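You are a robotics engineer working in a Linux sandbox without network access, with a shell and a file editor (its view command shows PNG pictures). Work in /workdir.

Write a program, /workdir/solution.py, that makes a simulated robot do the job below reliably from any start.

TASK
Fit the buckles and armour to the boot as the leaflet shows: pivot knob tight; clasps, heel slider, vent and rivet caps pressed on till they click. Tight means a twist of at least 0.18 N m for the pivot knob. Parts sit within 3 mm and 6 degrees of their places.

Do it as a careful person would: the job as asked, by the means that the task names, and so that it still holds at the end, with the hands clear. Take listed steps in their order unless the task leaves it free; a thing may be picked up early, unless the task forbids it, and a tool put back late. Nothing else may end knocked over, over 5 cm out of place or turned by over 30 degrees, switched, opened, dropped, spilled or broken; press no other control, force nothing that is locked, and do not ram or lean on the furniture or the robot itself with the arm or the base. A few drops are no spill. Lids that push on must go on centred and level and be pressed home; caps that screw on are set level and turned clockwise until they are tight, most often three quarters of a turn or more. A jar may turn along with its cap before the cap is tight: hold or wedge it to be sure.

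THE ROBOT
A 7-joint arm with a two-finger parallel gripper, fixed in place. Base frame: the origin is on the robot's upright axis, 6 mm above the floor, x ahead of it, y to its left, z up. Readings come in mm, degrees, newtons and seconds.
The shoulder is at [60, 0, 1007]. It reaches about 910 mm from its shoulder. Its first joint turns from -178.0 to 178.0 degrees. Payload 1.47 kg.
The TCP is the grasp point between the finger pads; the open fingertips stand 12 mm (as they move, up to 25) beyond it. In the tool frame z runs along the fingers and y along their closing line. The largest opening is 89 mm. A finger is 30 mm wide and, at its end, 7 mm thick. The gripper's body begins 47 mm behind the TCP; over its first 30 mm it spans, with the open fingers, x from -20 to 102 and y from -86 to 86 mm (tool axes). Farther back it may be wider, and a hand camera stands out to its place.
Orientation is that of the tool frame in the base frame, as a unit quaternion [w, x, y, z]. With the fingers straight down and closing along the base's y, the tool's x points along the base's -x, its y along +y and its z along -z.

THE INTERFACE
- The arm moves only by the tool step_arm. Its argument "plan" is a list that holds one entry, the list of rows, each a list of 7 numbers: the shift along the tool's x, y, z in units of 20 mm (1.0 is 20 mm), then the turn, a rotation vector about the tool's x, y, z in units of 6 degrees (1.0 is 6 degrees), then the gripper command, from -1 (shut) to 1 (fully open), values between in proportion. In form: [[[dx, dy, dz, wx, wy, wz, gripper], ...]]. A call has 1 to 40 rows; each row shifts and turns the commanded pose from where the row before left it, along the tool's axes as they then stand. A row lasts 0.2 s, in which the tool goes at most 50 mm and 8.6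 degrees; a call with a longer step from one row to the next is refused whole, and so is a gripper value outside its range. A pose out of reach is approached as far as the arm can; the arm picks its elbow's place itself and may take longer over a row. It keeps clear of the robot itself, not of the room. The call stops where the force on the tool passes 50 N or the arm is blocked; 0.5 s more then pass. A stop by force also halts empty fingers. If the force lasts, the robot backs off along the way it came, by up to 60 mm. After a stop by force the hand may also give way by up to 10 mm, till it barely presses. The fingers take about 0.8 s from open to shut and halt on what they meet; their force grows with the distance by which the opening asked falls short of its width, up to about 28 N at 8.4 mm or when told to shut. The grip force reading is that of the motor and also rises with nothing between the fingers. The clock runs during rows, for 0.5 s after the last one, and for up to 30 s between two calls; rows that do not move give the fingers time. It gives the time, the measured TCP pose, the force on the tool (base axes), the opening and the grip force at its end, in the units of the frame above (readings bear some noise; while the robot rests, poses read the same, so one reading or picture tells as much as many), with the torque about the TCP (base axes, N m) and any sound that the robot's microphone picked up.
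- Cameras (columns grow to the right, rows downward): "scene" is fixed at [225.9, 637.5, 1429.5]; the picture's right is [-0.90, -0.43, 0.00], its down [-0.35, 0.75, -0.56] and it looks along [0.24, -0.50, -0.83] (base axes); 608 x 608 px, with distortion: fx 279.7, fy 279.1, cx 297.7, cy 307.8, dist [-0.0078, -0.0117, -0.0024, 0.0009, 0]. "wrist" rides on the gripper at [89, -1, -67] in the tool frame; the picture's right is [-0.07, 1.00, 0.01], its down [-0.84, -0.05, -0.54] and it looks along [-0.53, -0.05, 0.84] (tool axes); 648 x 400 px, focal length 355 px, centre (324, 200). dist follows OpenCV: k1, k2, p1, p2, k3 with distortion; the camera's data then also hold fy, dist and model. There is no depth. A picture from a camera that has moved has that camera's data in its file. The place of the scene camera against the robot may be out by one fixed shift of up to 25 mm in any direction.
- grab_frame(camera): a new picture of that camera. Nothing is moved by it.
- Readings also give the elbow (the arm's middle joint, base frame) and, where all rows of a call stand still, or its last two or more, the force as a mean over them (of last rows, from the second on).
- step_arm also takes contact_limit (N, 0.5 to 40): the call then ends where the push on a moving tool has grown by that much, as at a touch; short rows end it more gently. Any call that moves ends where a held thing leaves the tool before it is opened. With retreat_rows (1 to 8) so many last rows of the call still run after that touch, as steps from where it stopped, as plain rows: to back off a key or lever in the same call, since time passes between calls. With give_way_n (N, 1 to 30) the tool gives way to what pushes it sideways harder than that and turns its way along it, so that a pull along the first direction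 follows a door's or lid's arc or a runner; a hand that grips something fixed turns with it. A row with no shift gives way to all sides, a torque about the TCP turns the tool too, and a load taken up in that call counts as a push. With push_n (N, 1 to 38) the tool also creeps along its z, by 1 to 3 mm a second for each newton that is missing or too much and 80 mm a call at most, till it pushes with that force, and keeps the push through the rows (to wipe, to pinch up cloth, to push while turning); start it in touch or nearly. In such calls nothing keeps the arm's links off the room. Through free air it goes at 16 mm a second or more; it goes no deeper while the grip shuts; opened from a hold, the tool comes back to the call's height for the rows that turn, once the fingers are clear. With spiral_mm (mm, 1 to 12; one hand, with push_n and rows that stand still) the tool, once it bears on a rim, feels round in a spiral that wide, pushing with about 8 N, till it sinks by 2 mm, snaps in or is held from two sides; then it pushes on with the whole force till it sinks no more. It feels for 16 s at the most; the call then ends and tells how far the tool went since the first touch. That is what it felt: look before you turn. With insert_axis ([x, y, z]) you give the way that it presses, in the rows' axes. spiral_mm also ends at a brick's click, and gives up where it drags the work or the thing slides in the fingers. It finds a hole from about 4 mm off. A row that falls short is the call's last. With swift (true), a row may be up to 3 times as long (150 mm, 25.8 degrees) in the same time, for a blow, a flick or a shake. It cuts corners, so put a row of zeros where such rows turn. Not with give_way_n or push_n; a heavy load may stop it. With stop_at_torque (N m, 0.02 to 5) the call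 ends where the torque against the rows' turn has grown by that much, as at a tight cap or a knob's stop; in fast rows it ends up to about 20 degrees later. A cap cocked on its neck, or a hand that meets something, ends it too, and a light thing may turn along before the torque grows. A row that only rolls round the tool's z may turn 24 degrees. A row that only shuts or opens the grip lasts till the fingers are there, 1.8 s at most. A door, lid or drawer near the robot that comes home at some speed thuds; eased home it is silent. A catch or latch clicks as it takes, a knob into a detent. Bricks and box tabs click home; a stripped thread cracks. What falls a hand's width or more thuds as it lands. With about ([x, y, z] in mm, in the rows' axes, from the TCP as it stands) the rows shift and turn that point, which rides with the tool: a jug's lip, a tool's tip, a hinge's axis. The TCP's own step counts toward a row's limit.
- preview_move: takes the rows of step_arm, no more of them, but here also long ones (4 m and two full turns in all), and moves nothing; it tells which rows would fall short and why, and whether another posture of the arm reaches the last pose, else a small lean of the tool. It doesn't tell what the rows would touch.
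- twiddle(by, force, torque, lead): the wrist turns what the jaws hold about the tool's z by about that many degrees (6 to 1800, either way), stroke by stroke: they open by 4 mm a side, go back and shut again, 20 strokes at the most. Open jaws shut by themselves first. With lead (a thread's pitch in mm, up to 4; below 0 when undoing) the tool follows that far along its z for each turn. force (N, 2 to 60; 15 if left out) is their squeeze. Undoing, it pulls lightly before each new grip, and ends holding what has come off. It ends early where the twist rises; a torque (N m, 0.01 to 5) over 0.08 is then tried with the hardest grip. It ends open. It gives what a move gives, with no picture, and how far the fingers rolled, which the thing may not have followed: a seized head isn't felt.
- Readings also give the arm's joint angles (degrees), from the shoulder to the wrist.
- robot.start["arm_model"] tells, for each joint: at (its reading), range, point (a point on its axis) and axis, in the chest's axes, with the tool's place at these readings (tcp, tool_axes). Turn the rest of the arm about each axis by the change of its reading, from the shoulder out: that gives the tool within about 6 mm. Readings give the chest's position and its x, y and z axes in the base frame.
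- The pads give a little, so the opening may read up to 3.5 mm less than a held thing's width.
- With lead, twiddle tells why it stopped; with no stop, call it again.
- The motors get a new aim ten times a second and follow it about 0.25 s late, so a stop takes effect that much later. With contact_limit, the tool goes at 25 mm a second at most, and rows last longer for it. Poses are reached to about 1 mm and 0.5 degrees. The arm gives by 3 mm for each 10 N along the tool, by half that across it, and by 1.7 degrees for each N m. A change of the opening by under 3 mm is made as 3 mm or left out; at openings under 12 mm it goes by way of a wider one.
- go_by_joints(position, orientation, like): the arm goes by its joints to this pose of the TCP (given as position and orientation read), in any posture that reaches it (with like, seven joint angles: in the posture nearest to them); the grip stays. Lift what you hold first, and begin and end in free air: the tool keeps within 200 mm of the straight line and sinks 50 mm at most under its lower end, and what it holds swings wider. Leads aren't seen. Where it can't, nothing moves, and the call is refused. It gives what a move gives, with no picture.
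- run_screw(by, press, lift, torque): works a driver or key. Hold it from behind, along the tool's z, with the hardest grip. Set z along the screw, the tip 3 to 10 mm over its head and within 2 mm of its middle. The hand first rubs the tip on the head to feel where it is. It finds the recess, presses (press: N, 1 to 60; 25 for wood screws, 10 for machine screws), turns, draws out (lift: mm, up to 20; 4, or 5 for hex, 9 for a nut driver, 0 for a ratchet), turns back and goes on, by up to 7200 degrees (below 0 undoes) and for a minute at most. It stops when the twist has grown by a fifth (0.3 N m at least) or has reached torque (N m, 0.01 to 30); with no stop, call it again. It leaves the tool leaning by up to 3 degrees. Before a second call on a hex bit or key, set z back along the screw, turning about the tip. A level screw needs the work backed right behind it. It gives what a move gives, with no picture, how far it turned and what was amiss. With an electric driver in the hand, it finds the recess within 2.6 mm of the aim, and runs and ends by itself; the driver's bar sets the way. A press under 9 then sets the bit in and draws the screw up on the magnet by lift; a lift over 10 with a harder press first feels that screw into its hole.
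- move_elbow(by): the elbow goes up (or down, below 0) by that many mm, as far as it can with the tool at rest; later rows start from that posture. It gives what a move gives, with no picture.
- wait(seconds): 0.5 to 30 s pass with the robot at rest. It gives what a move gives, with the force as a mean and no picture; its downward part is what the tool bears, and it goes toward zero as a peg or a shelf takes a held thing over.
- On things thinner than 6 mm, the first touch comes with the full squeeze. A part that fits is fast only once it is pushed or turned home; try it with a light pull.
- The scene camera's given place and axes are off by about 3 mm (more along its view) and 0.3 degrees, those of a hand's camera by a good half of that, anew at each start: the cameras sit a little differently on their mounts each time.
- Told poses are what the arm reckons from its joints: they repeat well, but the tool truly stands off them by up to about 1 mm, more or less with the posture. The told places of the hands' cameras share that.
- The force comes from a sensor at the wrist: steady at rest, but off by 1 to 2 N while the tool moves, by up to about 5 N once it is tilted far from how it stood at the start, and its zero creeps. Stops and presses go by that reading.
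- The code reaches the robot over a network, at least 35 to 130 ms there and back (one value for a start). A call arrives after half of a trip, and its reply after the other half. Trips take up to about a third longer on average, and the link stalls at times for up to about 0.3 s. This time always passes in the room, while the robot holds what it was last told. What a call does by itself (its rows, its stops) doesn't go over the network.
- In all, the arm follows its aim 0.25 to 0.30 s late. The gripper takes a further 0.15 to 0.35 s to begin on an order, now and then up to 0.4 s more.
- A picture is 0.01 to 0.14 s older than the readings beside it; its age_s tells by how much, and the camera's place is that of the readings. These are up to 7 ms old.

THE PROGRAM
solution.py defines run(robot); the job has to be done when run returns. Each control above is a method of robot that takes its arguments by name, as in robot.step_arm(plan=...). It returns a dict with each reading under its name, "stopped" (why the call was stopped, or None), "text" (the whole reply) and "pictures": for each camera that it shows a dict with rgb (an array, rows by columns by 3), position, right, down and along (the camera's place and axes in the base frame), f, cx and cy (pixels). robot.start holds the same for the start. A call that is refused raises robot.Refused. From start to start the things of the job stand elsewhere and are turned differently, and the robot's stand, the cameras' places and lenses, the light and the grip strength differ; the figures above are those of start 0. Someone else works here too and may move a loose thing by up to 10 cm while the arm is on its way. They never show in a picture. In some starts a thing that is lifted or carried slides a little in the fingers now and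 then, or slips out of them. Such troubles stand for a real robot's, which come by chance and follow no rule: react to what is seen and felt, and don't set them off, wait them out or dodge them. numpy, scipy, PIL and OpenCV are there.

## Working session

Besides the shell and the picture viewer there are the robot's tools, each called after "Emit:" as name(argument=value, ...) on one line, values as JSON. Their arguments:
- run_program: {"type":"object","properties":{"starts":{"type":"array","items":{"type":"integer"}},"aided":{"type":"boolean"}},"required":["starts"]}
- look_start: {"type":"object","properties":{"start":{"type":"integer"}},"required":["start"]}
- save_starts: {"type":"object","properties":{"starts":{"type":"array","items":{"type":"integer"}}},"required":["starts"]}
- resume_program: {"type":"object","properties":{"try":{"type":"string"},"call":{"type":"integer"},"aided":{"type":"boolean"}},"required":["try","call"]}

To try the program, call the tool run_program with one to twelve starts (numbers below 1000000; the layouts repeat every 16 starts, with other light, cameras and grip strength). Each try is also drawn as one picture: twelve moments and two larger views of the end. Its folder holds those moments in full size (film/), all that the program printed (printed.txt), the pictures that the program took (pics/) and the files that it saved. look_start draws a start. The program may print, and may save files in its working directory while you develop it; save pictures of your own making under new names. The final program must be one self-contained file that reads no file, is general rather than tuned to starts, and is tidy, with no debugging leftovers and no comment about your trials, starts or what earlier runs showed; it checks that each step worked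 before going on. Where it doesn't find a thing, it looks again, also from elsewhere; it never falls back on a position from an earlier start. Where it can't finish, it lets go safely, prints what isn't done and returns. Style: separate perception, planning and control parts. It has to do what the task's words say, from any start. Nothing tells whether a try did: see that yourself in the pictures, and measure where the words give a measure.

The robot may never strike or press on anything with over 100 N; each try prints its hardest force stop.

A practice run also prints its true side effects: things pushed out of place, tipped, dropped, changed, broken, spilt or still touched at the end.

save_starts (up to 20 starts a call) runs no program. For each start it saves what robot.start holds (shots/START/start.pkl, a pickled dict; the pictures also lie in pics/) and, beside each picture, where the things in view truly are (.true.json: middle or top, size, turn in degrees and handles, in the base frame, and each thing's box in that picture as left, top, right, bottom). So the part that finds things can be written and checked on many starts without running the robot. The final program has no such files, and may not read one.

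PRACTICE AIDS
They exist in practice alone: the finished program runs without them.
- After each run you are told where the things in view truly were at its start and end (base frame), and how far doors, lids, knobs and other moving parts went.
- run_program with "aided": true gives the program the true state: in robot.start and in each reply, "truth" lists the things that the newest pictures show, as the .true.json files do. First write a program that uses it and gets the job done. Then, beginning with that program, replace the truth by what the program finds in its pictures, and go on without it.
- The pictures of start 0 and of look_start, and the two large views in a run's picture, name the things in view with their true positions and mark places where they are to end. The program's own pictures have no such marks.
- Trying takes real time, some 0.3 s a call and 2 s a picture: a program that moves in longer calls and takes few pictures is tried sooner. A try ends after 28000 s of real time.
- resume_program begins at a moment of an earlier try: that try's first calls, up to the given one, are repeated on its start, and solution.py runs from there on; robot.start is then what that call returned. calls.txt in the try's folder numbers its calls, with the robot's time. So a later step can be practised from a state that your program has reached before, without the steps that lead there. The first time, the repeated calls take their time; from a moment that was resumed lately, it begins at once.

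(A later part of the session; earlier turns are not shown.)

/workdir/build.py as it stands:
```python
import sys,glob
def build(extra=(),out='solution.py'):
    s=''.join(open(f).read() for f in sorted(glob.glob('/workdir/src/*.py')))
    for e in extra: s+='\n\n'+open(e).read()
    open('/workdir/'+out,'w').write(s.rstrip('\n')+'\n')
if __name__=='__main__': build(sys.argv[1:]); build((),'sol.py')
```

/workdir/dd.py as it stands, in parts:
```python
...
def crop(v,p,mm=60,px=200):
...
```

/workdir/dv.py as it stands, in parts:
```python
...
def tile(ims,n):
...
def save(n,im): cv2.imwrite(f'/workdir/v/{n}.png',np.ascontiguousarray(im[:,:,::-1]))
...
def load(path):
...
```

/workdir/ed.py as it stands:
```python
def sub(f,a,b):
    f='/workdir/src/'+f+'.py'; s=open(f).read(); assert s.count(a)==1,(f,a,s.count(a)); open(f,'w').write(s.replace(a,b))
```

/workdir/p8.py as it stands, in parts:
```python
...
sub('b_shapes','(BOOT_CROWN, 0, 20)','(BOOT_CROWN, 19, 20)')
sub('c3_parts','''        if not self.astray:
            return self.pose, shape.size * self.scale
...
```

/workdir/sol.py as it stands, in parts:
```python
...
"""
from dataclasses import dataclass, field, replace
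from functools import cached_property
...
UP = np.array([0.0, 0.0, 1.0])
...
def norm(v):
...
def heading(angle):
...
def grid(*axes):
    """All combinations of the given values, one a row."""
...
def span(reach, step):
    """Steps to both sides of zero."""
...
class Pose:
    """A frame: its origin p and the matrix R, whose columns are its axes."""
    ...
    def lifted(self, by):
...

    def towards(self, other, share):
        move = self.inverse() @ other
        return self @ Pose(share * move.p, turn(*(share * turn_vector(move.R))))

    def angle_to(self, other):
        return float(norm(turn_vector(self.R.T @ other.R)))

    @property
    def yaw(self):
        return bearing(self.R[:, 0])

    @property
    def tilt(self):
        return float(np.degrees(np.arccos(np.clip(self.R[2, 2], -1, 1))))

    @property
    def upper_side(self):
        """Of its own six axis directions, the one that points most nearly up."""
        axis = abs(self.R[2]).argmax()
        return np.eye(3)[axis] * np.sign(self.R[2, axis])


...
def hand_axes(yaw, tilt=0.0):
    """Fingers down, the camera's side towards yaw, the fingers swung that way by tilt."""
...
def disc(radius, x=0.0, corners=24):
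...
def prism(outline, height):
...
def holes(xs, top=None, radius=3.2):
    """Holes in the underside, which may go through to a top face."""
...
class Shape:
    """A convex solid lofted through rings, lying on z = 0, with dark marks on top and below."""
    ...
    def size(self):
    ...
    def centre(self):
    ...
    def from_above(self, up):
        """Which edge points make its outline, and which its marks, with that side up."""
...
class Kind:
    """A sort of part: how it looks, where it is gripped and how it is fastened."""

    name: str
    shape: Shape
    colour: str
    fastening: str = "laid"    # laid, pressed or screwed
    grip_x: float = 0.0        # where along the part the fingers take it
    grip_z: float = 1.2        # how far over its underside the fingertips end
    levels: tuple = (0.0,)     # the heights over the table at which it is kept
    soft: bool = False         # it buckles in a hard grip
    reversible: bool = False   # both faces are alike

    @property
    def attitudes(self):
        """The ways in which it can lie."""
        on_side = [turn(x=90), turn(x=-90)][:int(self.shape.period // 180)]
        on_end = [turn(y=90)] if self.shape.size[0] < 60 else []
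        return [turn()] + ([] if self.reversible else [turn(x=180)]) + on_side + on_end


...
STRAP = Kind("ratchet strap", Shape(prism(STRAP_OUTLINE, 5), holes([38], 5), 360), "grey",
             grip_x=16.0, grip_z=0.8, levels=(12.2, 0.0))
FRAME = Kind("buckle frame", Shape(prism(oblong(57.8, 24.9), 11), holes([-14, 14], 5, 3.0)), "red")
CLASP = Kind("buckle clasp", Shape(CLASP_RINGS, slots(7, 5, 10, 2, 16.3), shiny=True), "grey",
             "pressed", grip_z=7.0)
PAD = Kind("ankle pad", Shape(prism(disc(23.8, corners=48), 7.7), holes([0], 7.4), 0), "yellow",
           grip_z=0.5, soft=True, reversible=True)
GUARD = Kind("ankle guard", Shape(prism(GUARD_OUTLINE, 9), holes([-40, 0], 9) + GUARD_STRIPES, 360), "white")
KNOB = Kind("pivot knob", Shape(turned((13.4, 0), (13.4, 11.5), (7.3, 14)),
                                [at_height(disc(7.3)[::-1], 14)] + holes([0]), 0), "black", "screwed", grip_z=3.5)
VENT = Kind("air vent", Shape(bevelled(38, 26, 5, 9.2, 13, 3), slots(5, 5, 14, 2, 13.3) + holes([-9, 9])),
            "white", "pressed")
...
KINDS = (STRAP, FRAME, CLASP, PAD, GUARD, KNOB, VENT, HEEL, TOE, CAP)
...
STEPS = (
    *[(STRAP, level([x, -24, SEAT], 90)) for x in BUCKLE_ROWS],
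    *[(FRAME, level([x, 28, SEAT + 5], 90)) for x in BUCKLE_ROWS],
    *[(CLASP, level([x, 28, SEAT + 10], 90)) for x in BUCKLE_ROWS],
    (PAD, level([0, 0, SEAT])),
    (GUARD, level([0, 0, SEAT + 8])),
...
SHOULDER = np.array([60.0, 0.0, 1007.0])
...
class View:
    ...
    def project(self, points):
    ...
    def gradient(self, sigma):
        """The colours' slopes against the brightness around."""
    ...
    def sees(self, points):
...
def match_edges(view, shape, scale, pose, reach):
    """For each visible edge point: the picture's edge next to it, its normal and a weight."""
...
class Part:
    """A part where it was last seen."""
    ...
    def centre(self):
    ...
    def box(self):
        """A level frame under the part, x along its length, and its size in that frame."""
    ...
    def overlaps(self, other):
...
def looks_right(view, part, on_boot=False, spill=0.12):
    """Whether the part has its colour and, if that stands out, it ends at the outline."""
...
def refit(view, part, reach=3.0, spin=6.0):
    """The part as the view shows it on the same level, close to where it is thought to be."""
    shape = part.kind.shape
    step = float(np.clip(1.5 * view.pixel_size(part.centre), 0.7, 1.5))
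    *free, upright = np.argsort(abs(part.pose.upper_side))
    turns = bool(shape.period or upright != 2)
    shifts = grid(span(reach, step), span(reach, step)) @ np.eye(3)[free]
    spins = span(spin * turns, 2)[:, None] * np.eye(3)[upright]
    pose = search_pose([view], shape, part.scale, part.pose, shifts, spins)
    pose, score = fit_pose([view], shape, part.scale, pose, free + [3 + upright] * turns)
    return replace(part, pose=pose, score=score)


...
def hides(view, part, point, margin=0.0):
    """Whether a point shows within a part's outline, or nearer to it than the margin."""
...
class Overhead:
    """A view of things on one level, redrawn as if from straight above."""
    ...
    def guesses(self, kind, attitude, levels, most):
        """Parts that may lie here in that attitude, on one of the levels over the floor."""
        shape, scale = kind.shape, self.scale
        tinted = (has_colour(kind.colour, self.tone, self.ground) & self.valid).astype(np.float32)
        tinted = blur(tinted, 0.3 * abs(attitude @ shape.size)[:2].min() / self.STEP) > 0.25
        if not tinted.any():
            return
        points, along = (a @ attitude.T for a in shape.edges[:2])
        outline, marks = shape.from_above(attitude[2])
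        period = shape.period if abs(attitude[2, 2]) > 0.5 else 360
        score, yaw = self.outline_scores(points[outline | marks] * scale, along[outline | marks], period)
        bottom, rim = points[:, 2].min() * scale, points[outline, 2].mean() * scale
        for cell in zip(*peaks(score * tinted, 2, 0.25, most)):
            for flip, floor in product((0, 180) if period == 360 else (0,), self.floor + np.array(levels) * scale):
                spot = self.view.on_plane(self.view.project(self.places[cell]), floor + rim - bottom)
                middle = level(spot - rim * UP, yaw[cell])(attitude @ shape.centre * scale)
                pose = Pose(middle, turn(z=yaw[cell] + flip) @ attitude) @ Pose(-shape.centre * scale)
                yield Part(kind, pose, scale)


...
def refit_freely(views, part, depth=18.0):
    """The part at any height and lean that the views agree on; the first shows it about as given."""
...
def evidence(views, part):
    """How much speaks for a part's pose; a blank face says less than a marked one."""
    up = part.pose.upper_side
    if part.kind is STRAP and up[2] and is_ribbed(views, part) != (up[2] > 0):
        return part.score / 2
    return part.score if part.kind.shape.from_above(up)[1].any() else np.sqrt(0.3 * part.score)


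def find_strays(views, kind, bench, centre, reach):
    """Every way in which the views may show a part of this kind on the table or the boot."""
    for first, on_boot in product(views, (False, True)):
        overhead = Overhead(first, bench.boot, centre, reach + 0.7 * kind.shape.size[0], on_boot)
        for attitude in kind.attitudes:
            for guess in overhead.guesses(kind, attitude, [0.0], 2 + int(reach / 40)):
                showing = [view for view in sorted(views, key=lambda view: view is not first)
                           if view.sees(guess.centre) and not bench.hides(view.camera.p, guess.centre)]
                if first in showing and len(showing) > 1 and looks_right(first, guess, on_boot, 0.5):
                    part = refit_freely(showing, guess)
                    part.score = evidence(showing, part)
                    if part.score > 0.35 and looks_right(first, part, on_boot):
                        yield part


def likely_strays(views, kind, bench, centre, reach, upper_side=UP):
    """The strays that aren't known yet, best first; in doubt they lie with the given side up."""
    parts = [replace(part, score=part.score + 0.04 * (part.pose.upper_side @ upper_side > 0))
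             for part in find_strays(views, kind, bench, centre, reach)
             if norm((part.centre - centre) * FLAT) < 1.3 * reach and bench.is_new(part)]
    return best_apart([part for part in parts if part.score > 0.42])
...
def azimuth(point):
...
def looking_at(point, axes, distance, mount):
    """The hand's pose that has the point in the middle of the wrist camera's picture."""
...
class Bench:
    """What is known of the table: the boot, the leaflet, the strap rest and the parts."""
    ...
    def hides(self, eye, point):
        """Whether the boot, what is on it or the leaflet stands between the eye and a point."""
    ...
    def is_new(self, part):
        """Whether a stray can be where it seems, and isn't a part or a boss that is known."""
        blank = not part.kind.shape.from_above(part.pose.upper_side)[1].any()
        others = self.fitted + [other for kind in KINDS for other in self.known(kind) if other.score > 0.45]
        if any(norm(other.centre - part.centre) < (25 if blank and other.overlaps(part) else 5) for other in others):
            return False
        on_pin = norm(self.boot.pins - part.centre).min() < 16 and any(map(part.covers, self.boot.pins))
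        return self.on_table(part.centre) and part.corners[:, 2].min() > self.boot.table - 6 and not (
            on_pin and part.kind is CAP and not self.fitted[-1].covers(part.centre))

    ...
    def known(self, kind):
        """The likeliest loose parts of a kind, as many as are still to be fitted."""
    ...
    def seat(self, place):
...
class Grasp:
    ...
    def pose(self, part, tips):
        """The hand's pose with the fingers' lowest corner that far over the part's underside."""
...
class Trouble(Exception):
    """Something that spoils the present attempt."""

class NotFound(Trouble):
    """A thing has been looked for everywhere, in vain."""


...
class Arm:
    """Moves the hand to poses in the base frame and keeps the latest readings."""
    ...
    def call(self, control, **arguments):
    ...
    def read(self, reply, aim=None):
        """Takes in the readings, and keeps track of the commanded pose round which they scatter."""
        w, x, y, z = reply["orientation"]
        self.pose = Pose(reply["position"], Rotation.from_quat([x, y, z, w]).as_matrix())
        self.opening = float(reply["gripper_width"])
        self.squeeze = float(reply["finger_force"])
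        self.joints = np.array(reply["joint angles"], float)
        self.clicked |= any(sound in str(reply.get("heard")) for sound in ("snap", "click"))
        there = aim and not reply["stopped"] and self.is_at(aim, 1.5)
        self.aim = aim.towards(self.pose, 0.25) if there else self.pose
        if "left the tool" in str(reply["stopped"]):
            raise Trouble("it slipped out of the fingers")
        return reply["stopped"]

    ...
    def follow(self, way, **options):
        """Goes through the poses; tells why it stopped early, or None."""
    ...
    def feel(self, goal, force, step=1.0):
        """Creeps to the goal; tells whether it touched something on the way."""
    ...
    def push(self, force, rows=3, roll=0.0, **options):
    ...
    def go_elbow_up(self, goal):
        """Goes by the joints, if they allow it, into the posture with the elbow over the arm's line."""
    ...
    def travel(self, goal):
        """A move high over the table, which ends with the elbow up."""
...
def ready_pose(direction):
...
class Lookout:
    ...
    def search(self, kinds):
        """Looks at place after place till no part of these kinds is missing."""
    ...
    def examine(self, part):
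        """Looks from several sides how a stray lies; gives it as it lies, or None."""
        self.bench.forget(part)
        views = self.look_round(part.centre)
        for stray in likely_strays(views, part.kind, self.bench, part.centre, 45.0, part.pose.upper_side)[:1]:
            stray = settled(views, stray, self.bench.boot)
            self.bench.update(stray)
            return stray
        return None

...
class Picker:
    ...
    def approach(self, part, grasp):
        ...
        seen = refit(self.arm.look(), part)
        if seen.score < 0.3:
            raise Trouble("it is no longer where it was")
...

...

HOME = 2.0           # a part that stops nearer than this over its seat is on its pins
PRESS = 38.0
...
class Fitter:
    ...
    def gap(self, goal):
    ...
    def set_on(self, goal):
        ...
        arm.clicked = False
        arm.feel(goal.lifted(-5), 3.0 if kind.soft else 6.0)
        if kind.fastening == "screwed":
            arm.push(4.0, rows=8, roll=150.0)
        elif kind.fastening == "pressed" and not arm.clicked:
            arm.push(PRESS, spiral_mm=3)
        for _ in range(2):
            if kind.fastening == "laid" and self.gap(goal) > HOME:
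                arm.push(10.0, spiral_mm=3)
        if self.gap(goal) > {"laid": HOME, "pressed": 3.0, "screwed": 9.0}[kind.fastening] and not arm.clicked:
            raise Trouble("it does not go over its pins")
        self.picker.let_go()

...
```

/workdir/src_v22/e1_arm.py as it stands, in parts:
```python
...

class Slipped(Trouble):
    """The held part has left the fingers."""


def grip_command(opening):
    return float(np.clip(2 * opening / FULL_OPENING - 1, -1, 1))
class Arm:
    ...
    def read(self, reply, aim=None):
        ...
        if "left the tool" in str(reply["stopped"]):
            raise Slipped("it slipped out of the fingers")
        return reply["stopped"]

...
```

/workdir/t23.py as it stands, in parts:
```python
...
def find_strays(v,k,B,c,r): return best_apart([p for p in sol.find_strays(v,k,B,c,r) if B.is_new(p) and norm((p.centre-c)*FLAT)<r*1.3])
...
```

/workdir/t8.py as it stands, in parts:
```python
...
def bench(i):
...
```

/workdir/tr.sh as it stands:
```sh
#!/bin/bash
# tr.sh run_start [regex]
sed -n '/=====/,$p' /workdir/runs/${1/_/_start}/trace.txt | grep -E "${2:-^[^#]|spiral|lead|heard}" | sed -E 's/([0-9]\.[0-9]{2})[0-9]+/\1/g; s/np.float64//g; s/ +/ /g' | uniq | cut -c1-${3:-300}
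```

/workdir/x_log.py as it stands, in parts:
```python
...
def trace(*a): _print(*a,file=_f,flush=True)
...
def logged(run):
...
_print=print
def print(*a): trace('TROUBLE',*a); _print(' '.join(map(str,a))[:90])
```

```bash
cd /workdir && cat > t27.py <<'EOF'
from dd import *
import sys
ims=[]
for r,i in (('023_start13',73),('023_start11',150)):
    b,V,T=load('runs/%s/log.pkl'%r); B=Bench(b); p=Part(PAD,B.seat(STEPS[9][1]),b.scale).on_pins
    p.kind.shape.shiny=True
    v=V[i].halved; im,M=crop(v,p.centre,40,420)
    pts,found,n,w,_=match_edges(v,p.kind.shape,p.scale,p.pose,3.0)
    for u,ww in zip(found@M[:,:2].T+M[:,2],w): cv2.circle(im,tuple(u.round().astype(int)),2,(255*(1-ww),0,255*ww),-1)
    x=refit(v,p,0,0); print(x.score,x.centre-p.centre)
    for u in v.project(x.pose(pts))@M[:,:2].T+M[:,2]: cv2.circle(im,tuple(u.round().astype(int)),1,(0,255,255),-1)
    ims.append(im)
    gx,gy=v.gradient(0.8); v.rgb=np.hypot(gx,gy)*600; ims.append(crop(v,p.centre,40,420)[0])
save('a',tile(ims,4))
EOF
python3 t27.py; python3 - <<'EOF'
import pickle,re,glob,numpy as np
s=pickle.load(open('/workdir/shots/5/start.pkl','rb')); m=s['arm_model']
print(re.findall(r"'range': (\[.*?\])",str(m)))
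for f in sorted(glob.glob('/workdir/runs/02[03]_*/trace.txt')):
    prev=None; out=[]
    for l in open(f):
        m=re.search(r'\[((?:-?\d+, ){6}-?\d+)\]',l)
        if not m: continue
        j=np.array(eval(m.group(1)))
        if prev is not None and abs(j[2])>62 and abs(prev[2])<=62: out.append('%s %s->%s'%(l.split()[0],prev.tolist(),j.tolist()))
        prev=j
    print(f[14:-10],len(out),' | '.join(out[:3]).replace(', ',','))
EOF
```

```text
0.5949185176553322 [-0.38 -0.98  0.  ]
0.3834896136307308 [ 3.31 -0.74  0.  ]
['[[-175.0, 175.0]']
020_start10 3 #293 [-103,-36,55,158,-50,-1,87]->[-139,-66,101,159,-29,-33,100] | #301 [-104,-38,56,159,-43,-2,81]->[-89,-38,64,150,-27,43,101] | #550 [-96,-2,34,122,1,59,176]->[-166,-55,96,125,63,66,134]
020_start5 2 #324 [61,-22,-20,162,13,-6,-22]->[164,-26,-125,162,10,-42,-31] | #334 [26,-31,41,152,-35,44,98]->[-1,11,66,150,-85,53,145]
020_start6 2 #221 [7,-43,51,163,-53,19,106]->[-7,20,70,157,-110,68,155] | #229 [16,-37,43,162,-63,26,113]->[32,-12,66,139,-46,72,130]
020_start7 0 
020_start8 1 #220 [103,-53,-48,176,45,-22,-77]->[139,-78,-117,172,3,-55,-93]
020_start9 0 
023_start0 0 
023_start11 5 #502 [56,-12,-24,129,-6,61,-175]->[139,-12,-110,140,-19,38,-165] | #595 [52,-34,45,152,-38,78,120]->[51,-98,-74,155,-25,68,-61] | #665 [15,2,31,123,-51,53,102]->[37,-61,-63,156,14,64,-97]
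023_start12 3 #120 [114,-38,-56,161,43,-7,-79]->[150,-65,-106,160,20,-37,-91] | #128 [113,-39,-58,162,33,-7,-73]->[128,-39,-72,147,24,37,-98] | #404 [73,-10,-18,131,-3,58,-174]->[152,-48,-95,135,-60,59,-134]
023_start13 1 #316 [11,-31,49,154,-82,2,113]->[32,16,68,122,-53,95,145]
023_start14 0 
023_start15 3 #280 [28,-29,28,147,23,56,-63]->[-17,-29,65,134,30,62,132] | #443 [1,-26,39,163,-38,-9,54]->[-64,-40,114,163,-13,-42,54] | #451 [2,-26,41,165,-23,-9,43]->[8,-23,71,140,-27,57,114]
```

View /workdir/v/a.png

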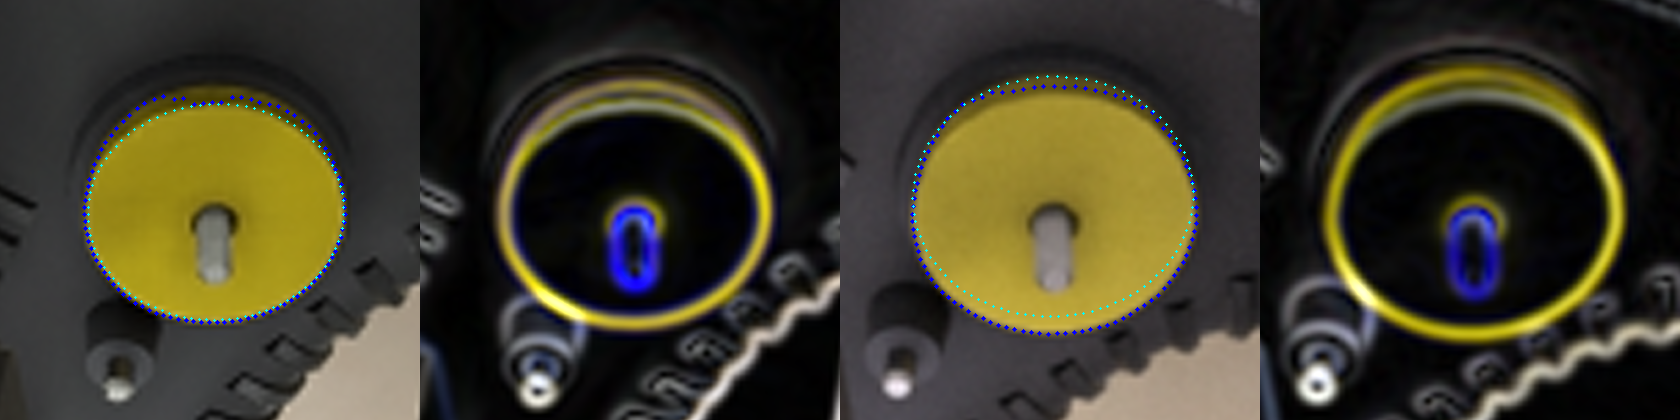

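```bash
cd /workdir && python3 - <<'EOF'
import pickle
s=pickle.load(open('/workdir/shots/5/start.pkl','rb')); print(s['arm_model']['range'])
from ed import sub
sub('b_shapes','''    shiny: bool = False      # only the face that is turned up stands out
''','''    shiny: bool = False      # only the face that is turned up stands out
    matt: bool = False       # only the silhouette stands out
''')
sub('b_shapes','Shape(prism(disc(23.8, corners=48), 7.7), holes([0], 7.4), 0)','Shape(prism(disc(24, corners=48), 7.8), holes([0], 7.4), 0, matt=True)')
sub('b_shapes','sharp = faces[i, k] @ faces[i + 1, k] < 0.8','sharp = faces[i, k] @ faces[i + 1, k] < 0.8 and not self.matt')
EOF
cat > xe.py <<'EOF'
def run(robot):
    arm=Arm(robot)
    def show(t): _print(t,arm.pose.p.round(),arm.joints.round().astype(int).tolist())
    show('start')
    arm.read(robot.move_elbow(by=300)); show('elbow')
    arm.go_elbow_up(ready_pose(azimuth(arm.pose.p))); show('ready')
run=logged(run)
EOF
python3 build.py x_log.py xe.py; sed -i '/^PAD.shape/d' t28.py; python3 t28.py | grep pad; grep -c . runs/023_start12/calls.txt; sed -n '411,413p' runs/023_start12/calls.txt | cut -c1-200
```

```text
[[-175.0, 175.0], [-116.0, 118.0], [-175.0, 175.0], [-3.0, 181.0], [-175.0, 175.0], [-95.0, 178.0], [-175.0, 175.0]]
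ankle pad 17 s 0.84 0.97 d 0.7 1.3 | s 0.46 0.55 d 0.8 3.3 | s 0.43 0.54 d 1.5 3.3
436
411 887.5 s step_arm
412 893.0 s step_arm
413 893.9 s step_arm
```

Emit:
resume_program(try="023_start12", call=422)

```text
start 12: the program ran to its end; ended at 920 s after 3 calls; force stops 0; side effects: none; picture: runs/024_start12/film.png
truly, at the start (base frame, mm): ratchet strap middle [53.0, 563.0, 751.0], turned -14.0 degrees; buckle frame middle [727.0, 110.0, 742.0], turned 110.0 degrees; ratchet strap middle [103.0, 550.0, 751.0], turned -14.0 degrees; buckle frame middle [298.0, 417.0, 742.0], turned -170.0 degrees; ratchet strap middle [153.0, 538.0, 751.0], turned -14.0 degrees; buckle frame middle [196.0, 641.0, 742.0], turned -34.0 degrees; ankle pad middle [533.0, 115.0, 741.0], turned -33.0 degrees; ankle guard middle [627.0, 221.0, 741.0], turned -51.0 degrees; toe slider middle [79.0, 703.0, 742.0], turned 123.0 degrees; buckle clasp middle [120.0, 662.0, 745.0], turned 111.0 degrees; buckle clasp middle [196.0, 370.0, 745.0], turned -42.0 degrees; buckle clasp middle [655.0, 331.0, 745.0], turned -4.0 degrees; pivot knob middle [556.0, 62.0, 744.0], turned -55.0 degrees; heel slider middle [300.0, 336.0, 744.0], turned -39.0 degrees; air vent middle [621.0, 45.0, 743.0], turned 124.0 degrees; strap rest middle [103.0, 551.0, 742.0], turned -14.0 degrees
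truly, at the end (base frame, mm): ratchet strap middle [348.0, 481.0, 865.0], turned -39.0 degrees; buckle frame middle [381.0, 523.0, 873.0], turned 142.0 degrees; ratchet strap middle [306.0, 516.0, 865.0], turned -39.0 degrees; buckle frame middle [339.0, 557.0, 873.0], turned 142.0 degrees; ratchet strap middle [391.0, 448.0, 865.0], turned -38.0 degrees; buckle frame middle [424.0, 489.0, 873.0], turned 142.0 degrees; ankle guard middle [484.0, 405.0, 875.0], turned -39.0 degrees; toe slider middle [79.0, 703.0, 742.0], turned 123.0 degrees; buckle clasp middle [339.0, 557.0, 881.0], turned 142.0 degrees; buckle clasp middle [381.0, 523.0, 881.0], turned -38.0 degrees; buckle clasp middle [424.0, 489.0, 881.0], turned -38.0 degrees; pivot knob middle [496.0, 395.0, 887.0], turned -32.0 degrees; heel slider middle [568.0, 377.0, 870.0], turned 141.0 degrees; air vent middle [503.0, 305.0, 869.0], turned 141.0 degrees; strap rest middle [103.0, 551.0, 742.0], turned -14.0 degrees
start [369. 482. 944.] [175, -58, -89, 98, -62, 80, 28]
elbow [369. 481. 944.] [175, -53, -93, 99, -57, 76, 26]
ready [ 287.  353. 1036.] [56, -19, 1, 128, 1, 62, -1]
```

```bash
cd /workdir && python3 - <<'EOF'
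from ed import sub
sub('e1_arm','''        """A move high over the table, which ends with the elbow up."""
''','''        """A move high over the table, which begins and ends with the elbow up."""
        if abs(self.joints[2]) > 45:
            self.read(self.call("move_elbow", by=300), self.aim)
        if abs(self.joints[2]) > 75:
            self.follow([self.aim.lifted(60)])
            self.go_elbow_up(ready_pose(azimuth(self.pose.p)))
''')
r='''def ready_pose(direction):
    return Pose(SHOULDER + 420 * heading(direction) + 30 * UP, hand_axes(direction, 10))


'''
sub('e2_look',r,''); sub('d_plan','def looking_at(',r+'def looking_at(')
sub('e3_job','part.on_pins, reach=2.0, spin=4.0)','part.on_pins, reach=0.0, spin=0.0)')
EOF
cat > xe.py <<'EOF'
def run(robot):
    arm=Arm(robot); arm.grip=-1
    arm.travel(Pose([553.1, 357.8, 942.0],hand_axes(45)))
run=logged(run)
EOF
python3 build.py x_log.py xe.py
```

```text
(no output)
```

Emit:
resume_program(try="023_start12", call=411)

```text
start 12: the program ran to its end; ended at 897 s after 4 calls; force stops 0; side effects: boot heel is still touched; picture: runs/025_start12/film.png
truly, at the start (base frame, mm): ratchet strap middle [53.0, 563.0, 751.0], turned -14.0 degrees; buckle frame middle [727.0, 110.0, 742.0], turned 110.0 degrees; ratchet strap middle [103.0, 550.0, 751.0], turned -14.0 degrees; buckle frame middle [298.0, 417.0, 742.0], turned -170.0 degrees; ratchet strap middle [153.0, 538.0, 751.0], turned -14.0 degrees; buckle frame middle [196.0, 641.0, 742.0], turned -34.0 degrees; ankle pad middle [533.0, 115.0, 741.0], turned -33.0 degrees; ankle guard middle [627.0, 221.0, 741.0], turned -51.0 degrees; toe slider middle [79.0, 703.0, 742.0], turned 123.0 degrees; buckle clasp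 middle [120.0, 662.0, 745.0], turned 111.0 degrees; buckle clasp middle [196.0, 370.0, 745.0], turned -42.0 degrees; buckle clasp middle [655.0, 331.0, 745.0], turned -4.0 degrees; pivot knob middle [556.0, 62.0, 744.0], turned -55.0 degrees; heel slider middle [300.0, 336.0, 744.0], turned -39.0 degrees; air vent middle [621.0, 45.0, 743.0], turned 124.0 degrees; strap rest middle [103.0, 551.0, 742.0], turned -14.0 degrees
truly, at the end (base frame, mm): ratchet strap middle [348.0, 481.0, 865.0], turned -39.0 degrees; buckle frame middle [381.0, 523.0, 873.0], turned 142.0 degrees; ratchet strap middle [306.0, 516.0, 865.0], turned -39.0 degrees; buckle frame middle [339.0, 557.0, 873.0], turned 142.0 degrees; ratchet strap middle [391.0, 448.0, 865.0], turned -38.0 degrees; buckle frame middle [424.0, 489.0, 873.0], turned 142.0 degrees; ankle pad middle [497.0, 395.0, 867.0], turned -12.0 degrees; ankle guard middle [484.0, 405.0, 875.0], turned -39.0 degrees; toe slider middle [79.0, 703.0, 742.0], turned 123.0 degrees; buckle clasp middle [339.0, 557.0, 881.0], turned 142.0 degrees; buckle clasp middle [381.0, 523.0, 881.0], turned -38.0 degrees; buckle clasp middle [424.0, 489.0, 881.0], turned -38.0 degrees; pivot knob middle [496.0, 395.0, 887.0], turned -32.0 degrees; heel slider middle [553.0, 358.0, 923.0], turned 135.0 degrees; air vent middle [503.0, 305.0, 869.0], turned 141.0 degrees; rivet cap middle [716.0, 290.0, 743.0], turned -34.0 degrees
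```

```bash
cd /workdir && cut -c1-250 runs/025_start12/trace.txt; ./tr.sh 023_15 '^[^#]|pic' 200 | grep -B4 -A12 'shifted'; ./tr.sh 023_13 '^[^#]|pic|left the' 200 | grep -B3 -A14 'clasp: it slipped' | grep -v pic;  ./tr.sh 023_13 '^[^#]|pic|left the' 200 | grep -B5 'gap \[ 0.31 -0.15 -15'
```

```text
#1 pic 0
#2 run/travel 0 {'by': 300} [300.6, 337.2, 942.8] F [0.2, 0.0, 0.5] w 30.8 27.6 [76, -10, -20, 131, -4, 58, -173] out of reach, approached as far as the arm can: row 1
#3 go/follow 25  [554.1, 358.1, 940.7] F [0.2, -0.1, 0.4] w 30.8 27.6 [63, 34, -37, 82, 21, 72, -21] 
#4 run/travel 0  [553.2, 358.0, 942.2] F [0.3, -0.1, 0.3] w 30.8 28.1 [35, 29, 1, 82, 0, 69, -9] 
near 0.59 [-0.49 -0.28 0. ] [clasp 0.59 t0 [-201, -188, 8] T d5.5 t0]
grip 0.19 28.0 tips 7.4
#262 pic 54
hover 0.14 [-0.19 -0. 32.48] 0.06 T [ 4.5 0.2 -0.7] tilt 0
TROUBLE buckle clasp: it has shifted in the fingers
#272 pic 55
#275 pic 56
#278 pic 57
strays examine [-196. -186. 8.] [clasp 0.66 t4 [-199, -181, 8] A T d0.3 t0] 3s
settled [clasp 0.72 t0 [-198, -181, 8] T d0.9 t0]
#283 pic 58
near 0.72 [-0.73 0.07 0. ] [clasp 0.72 t0 [-199, -181, 8] T d0.3 t0]
grip 0.19 28.0 tips 7.2
#293 pic 59
hover 0.43 [-0.02 0. 32.38] -0.52 T [-0.1 0.1 -0.7] tilt 0
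drift [-0. 0.19] 7
gap [-0.57 0.55 0.13]
near 0.61 [-0.59 1.48 0. ] [clasp 0.61 t0 [-189, -99, 8] T d1.0 t0]
grip 0.45 27.5 tips 1.4
#318 go/follow 6 [189.6, 378.5, 793.7] F [0.5, 0.6, -0.1] w 0.0 22.3 [89, 24, 5, 126, -50, 71, 152] stopped in row 6: the held thing left the tool
TROUBLE buckle clasp: it slipped out of the fingers
strays hunt [-270. -229. 60.] [clasp 0.63 t5 [-229, -209, 8] A T d1.4 t0] 8s
strays examine [-229. -209. 8.] [clasp 0.70 t2 [-229, -210, 7] A T d2.2 t0] 3s
settled [clasp 0.75 t0 [-230, -209, 8] T d1.2 t0]
near 0.7 [ 0.3 -0.75 0. ] [clasp 0.70 t0 [-230, -208, 8] T d1.5 t0]
grip 0.45 28.7 tips 7.7
near 0.66 [-0.54 -0.17 0. ] [e pad 0.66 t0 [-140, -175, 4] T d1.4 t0]
grip 0.36 8.5 tips 0.8
#667 pic 143
hover 0.68 [ 0.07 -0. 23.8 ] -0.67 T [ 0.6 -0.4 -1.9] tilt 0
drift [-0.03 0.32] 12
gap [ 0.31 -0.15 -15.03]
```

```bash
cd /workdir && python3 - <<'EOF'
import re,glob,numpy as np
for f in sorted(glob.glob('runs/02[03]_*/trace.txt')):
    k=None; D={'s':[],'o':[]}; H={'s':[],'o':[]}
    for l in open(f):
        n=[float(x) for x in re.findall(r'-?\d+\.?\d*(?:e-?\d+)?',l.replace('float64',''))]
        if l.startswith('boot'): s=n[4]
        if l.startswith('====='): k='s' if 'strap' in l else 'o' if 'frame' in l or 'toe' in l or 'guard' in l else None
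        if k and l.startswith('hover') and 'none' not in l: H[k].append(n[7])
        if k and l.startswith('touch'): D[k].append(n[0])
        if k and l.startswith('grip') and 'tips' in l: D[k].append(n[2]-(.8 if k=='s' else 1.2))
    print(f[5:-10],s,np.round(D['s'][:3],1),round(np.median(D['o']),1),H['s'][:3],np.median(H['o']))
EOF
```

```text
020_start10 0.9979 [0.9 0.8 1. ] 1.1 [-1.1, -1.4, -1.0] -0.8
020_start5 1.0296 [0.3 0.4 0.1] 0.3 [0.3, 0.4, 0.3] 0.3
020_start6 1.002 [0.9 0.5 0.8] 0.7 [-0.0, 2.1, -0.2] -0.3
020_start7 1.0397 [1.7 1.7 1.9] 1.7 [-1.9, -1.3, -1.7] -1.4
020_start8 1.0772 [-0.1  0.  -0.2] 1.0 [0.1, 0.7, -0.3] -0.3
020_start9 0.9561 [1.4 1.2 1.3] 0.7 [-1.1, -1.7, -0.8] -0.4
023_start0 0.9693 [-0.8 -1.  -0.6] 0.0 [0.6, 1.7, 0.3] 0.1
023_start11 1.0837 [-0.7  0.8 -0.7] 0.8 [1.3, -2.1, 1.2] -0.15000000000000002
023_start12 1.0272 [-1.8 -1.9 -1.5] -0.4 [1.8, 1.8, 1.6] 0.25
023_start13 1.003 [0.5 0.6 1.4] 0.5 [-1.5, -1.3, -0.3] -0.6
023_start14 0.9724 [0.8 0.5 0.2] 0.1 [-0.2, -0.9, -0.5] -0.4
023_start15 0.9412 [0.3 0.2 0.7] 0.1 [-1.1, -1.0, -0.7] -0.4
```

```bash
cd /workdir && python3 - <<'EOF'
from ed import sub
sub('c3_parts','self.floor + np.array(levels) * scale)','self.floor + np.array(levels))')
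sub('b_shapes','''    levels: tuple = (0.0,) ''','''    slack: float = 3.0         # nearer than this over its seat, it is on its pins
    levels: tuple = (0.0,) ''')
sub('b_shapes','levels=(12.2, 0.0))','slack=3.5, levels=(12.0, 0.0))')
sub('b_shapes','holes([-14, 14], 5, 3.0)), "red")','holes([-14, 14], 5, 3.0)), "red", slack=2.5)')
sub('b_shapes','grip_z=0.5, soft','grip_z=0.5, slack=18.0, soft')
sub('b_shapes','GUARD_STRIPES, 360), "white")','GUARD_STRIPES, 360), "white",\n             slack=5.0)')
sub('b_shapes','"screwed", grip_z=3.5)','"screwed",\n            grip_z=3.5, slack=9.0)')
sub('b_shapes','           reversible=True)\nCAP','           slack=10.0, reversible=True)\nCAP')
sub('b_shapes','''    shiny: bool = False  ''','''    pitch: float = 0.0       # the step along x after which its marks repeat
    shiny: bool = False  ''')
sub('b_shapes','16.3), shiny=True)','16.3), pitch=5, shiny=True)')
sub('b_shapes','holes([-9, 9])),','holes([-9, 9]), pitch=5),')
sub('c3_parts','shifts = grid(span(reach, step), span(reach, step))','shifts = grid(span(reach + shape.pitch * (upright == 2), step), span(reach, step))')
sub('c3_parts','''def find_strays(views, kind, bench, centre, reach):
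    """Every way in which the views may show a part of this kind on the table or the boot."""
    for first, on_boot in product(views, (False, True)):
        overhead = Overhead(first, bench.boot, centre, reach + 0.7 * kind.shape.size[0], on_boot)
        for attitude in kind.attitudes:
            for guess in overhead.guesses(kind, attitude, [0.0], 2 + int(reach / 40)):
                showing = [view for view in sorted(views, key=lambda view: view is not first)
                           if view.sees(guess.centre) and not bench.hides(view.camera.p, guess.centre)]
                if first in showing and len(showing) > 1 and looks_right(first, guess, on_boot, 0.5):
                    part = refit_freely(showing, guess)
                    part.score = evidence(showing, part)
                    if part.score > 0.35 and looks_right(first, part, on_boot):
                        yield part


def likely_strays(views, kind, bench, centre, reach, upper_side=UP):
    """The strays that aren't known yet, best first; in doubt they lie with the given side up."""
    parts = [replace(part, score=part.score + 0.04 * (part.pose.upper_side @ upper_side > 0))
             for part in find_strays(views, kind, bench, centre, reach)
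''','''def find_strays(views, kind, bench, centre, reach, hints):
    """Every way in which the views may show a part of this kind on the table or the boot."""
    for first, on_boot in product(views, (False, True)):
        overhead = Overhead(first, bench.boot, centre, reach + 0.7 * kind.shape.size[0], on_boot)
        guesses = [hint for hint in hints if abs(hint.centre[2] - overhead.floor) < 60]
        for attitude in kind.attitudes:
            guesses += overhead.guesses(kind, attitude, [0.0], 2 + int(reach / 40))
        for guess in guesses:
            showing = [view for view in sorted(views, key=lambda view: view is not first)
                       if view.sees(guess.centre) and not bench.hides(view.camera.p, guess.centre)]
            if first in showing and len(showing) > 1 and looks_right(first, guess, on_boot, 0.5):
                part = refit_freely(showing, guess)
                part.score = evidence(showing, part)
                if part.score > 0.35 and looks_right(first, part, on_boot):
                    yield part


def likely_strays(views, kind, bench, centre, reach, hints=()):
    """The strays that aren't known yet, best first; in doubt they lie as hinted, or upright."""
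    upper_side = hints[0].pose.upper_side if hints else UP
    parts = [replace(part, score=part.score + 0.04 * (part.pose.upper_side @ upper_side > 0))
             for part in find_strays(views, kind, bench, centre, reach, hints)
''')
sub('e2_look','45.0, part.pose.upper_side)','45.0, [part])')
sub('d_plan','''        blank = not part.kind.shape.from_above(part.pose.upper_side)[1].any()
        others = self.fitted + [other for kind in KINDS for other in self.known(kind) if other.score > 0.45]
        if any(norm(other.centre - part.centre) < (25 if blank and other.overlaps(part) else 5) for other in others):
            return False
''','''        others = self.fitted + [other for kind in KINDS for other in self.known(kind) if other.score > 0.45]
        if any(may_be(part, other) for other in others):
            return False
''')
sub('c3_parts','''    return part.score if part.kind.shape.from_above(up)[1].any() else np.sqrt(0.3 * part.score)
''','''    return np.sqrt(0.3 * part.score) if part.is_blank else part.score


def may_be(stray, part):
    """Whether what seems a stray may well be a known part."""
    apart = stray.centre - part.centre
    alike = stray.kind.colour == part.kind.colour and abs(apart[2]) < 0.4 * (stray.box[1] + part.box[1])[2]
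    return norm(apart) < 5 or (stray.overlaps(part) and (alike or (stray.is_blank and norm(apart) < 25)))
''')
sub('c3_parts','''    @property
    def on_pins(self):''','''    @property
    def is_blank(self):
        """Whether the side that is turned up bears no marks."""
        return not self.kind.shape.from_above(self.pose.upper_side)[1].any()

    @property
    def on_pins(self):''')
sub('e1_arm','''class NotFound(Trouble):''','''class Slipped(Trouble):
    """The held part has left the fingers, or slid far in them."""


class NotFound(Trouble):''')
sub('e1_arm','raise Trouble("it slipped','raise Slipped("it slipped')
sub('e3_job','if seen.score < 0.3:','if seen.score < (0.15 if part.astray else 0.3):')
sub('e3_job','''        arm.feel(goal.lifted(-5), 3.0 if kind.soft else 6.0)
        if kind.fastening == "screwed":
            arm.push(4.0, rows=8, roll=150.0)
        elif kind.fastening == "pressed" and not arm.clicked:
            arm.push(PRESS, spiral_mm=3)
        for _ in range(2):
            if kind.fastening == "laid" and self.gap(goal) > HOME:
                arm.push(10.0, spiral_mm=3)
        if self.gap(goal) > {"laid": HOME, "pressed": 3.0, "screwed": 9.0}[kind.fastening] and not arm.clicked:
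''','''        with suppress(Slipped):
            arm.feel(goal.lifted(-5), 3.0 if kind.soft else 6.0)
            if kind.fastening == "screwed":
                arm.push(4.0, rows=8, roll=150.0)
            elif kind.fastening == "pressed" and not arm.clicked:
                arm.push(PRESS, spiral_mm=3)
            for _ in range(2):
                if kind.fastening == "laid" and self.gap(goal) > HOME:
                    arm.push(5.0 if kind.soft else 10.0, spiral_mm=3)
        if self.gap(goal) > kind.slack and not arm.clicked:
''')
sub('e3_job','HOME = 2.0           # a part that stops nearer than this over its seat is on its pins','HOME = 2.0           # a part that stops nearer than this over its seat has reached it')
sub('a_head','from dataclasses','from contextlib import suppress\nfrom dataclasses')
EOF
python3 build.py x_log.py x3.py && python3 -u smoke.py; sed -i 's/^def find_strays.*/def find_strays(v,k,B,c,r): return likely_strays(v,k,B,c,r)/' t23.py; OMP_NUM_THREADS=1 python3 t23.py 3 4 9 20
```

```text
ratchet strap: it has shifted in the fingers
ok
3 frame t0 6+3s far  near [.60 t16 d1]
4 clasp t180 9+2s far [.56 t15 d207] [.47 t178 d1B] [.45 t7 d242] near [.51 t177 d1B]
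9 toe  t0 5+1s far [.84 t0 d1] near [.86 t0 d1]
20 strap t166 18+8s far [.86 t166 d0] near [.79 t166 d0]
```

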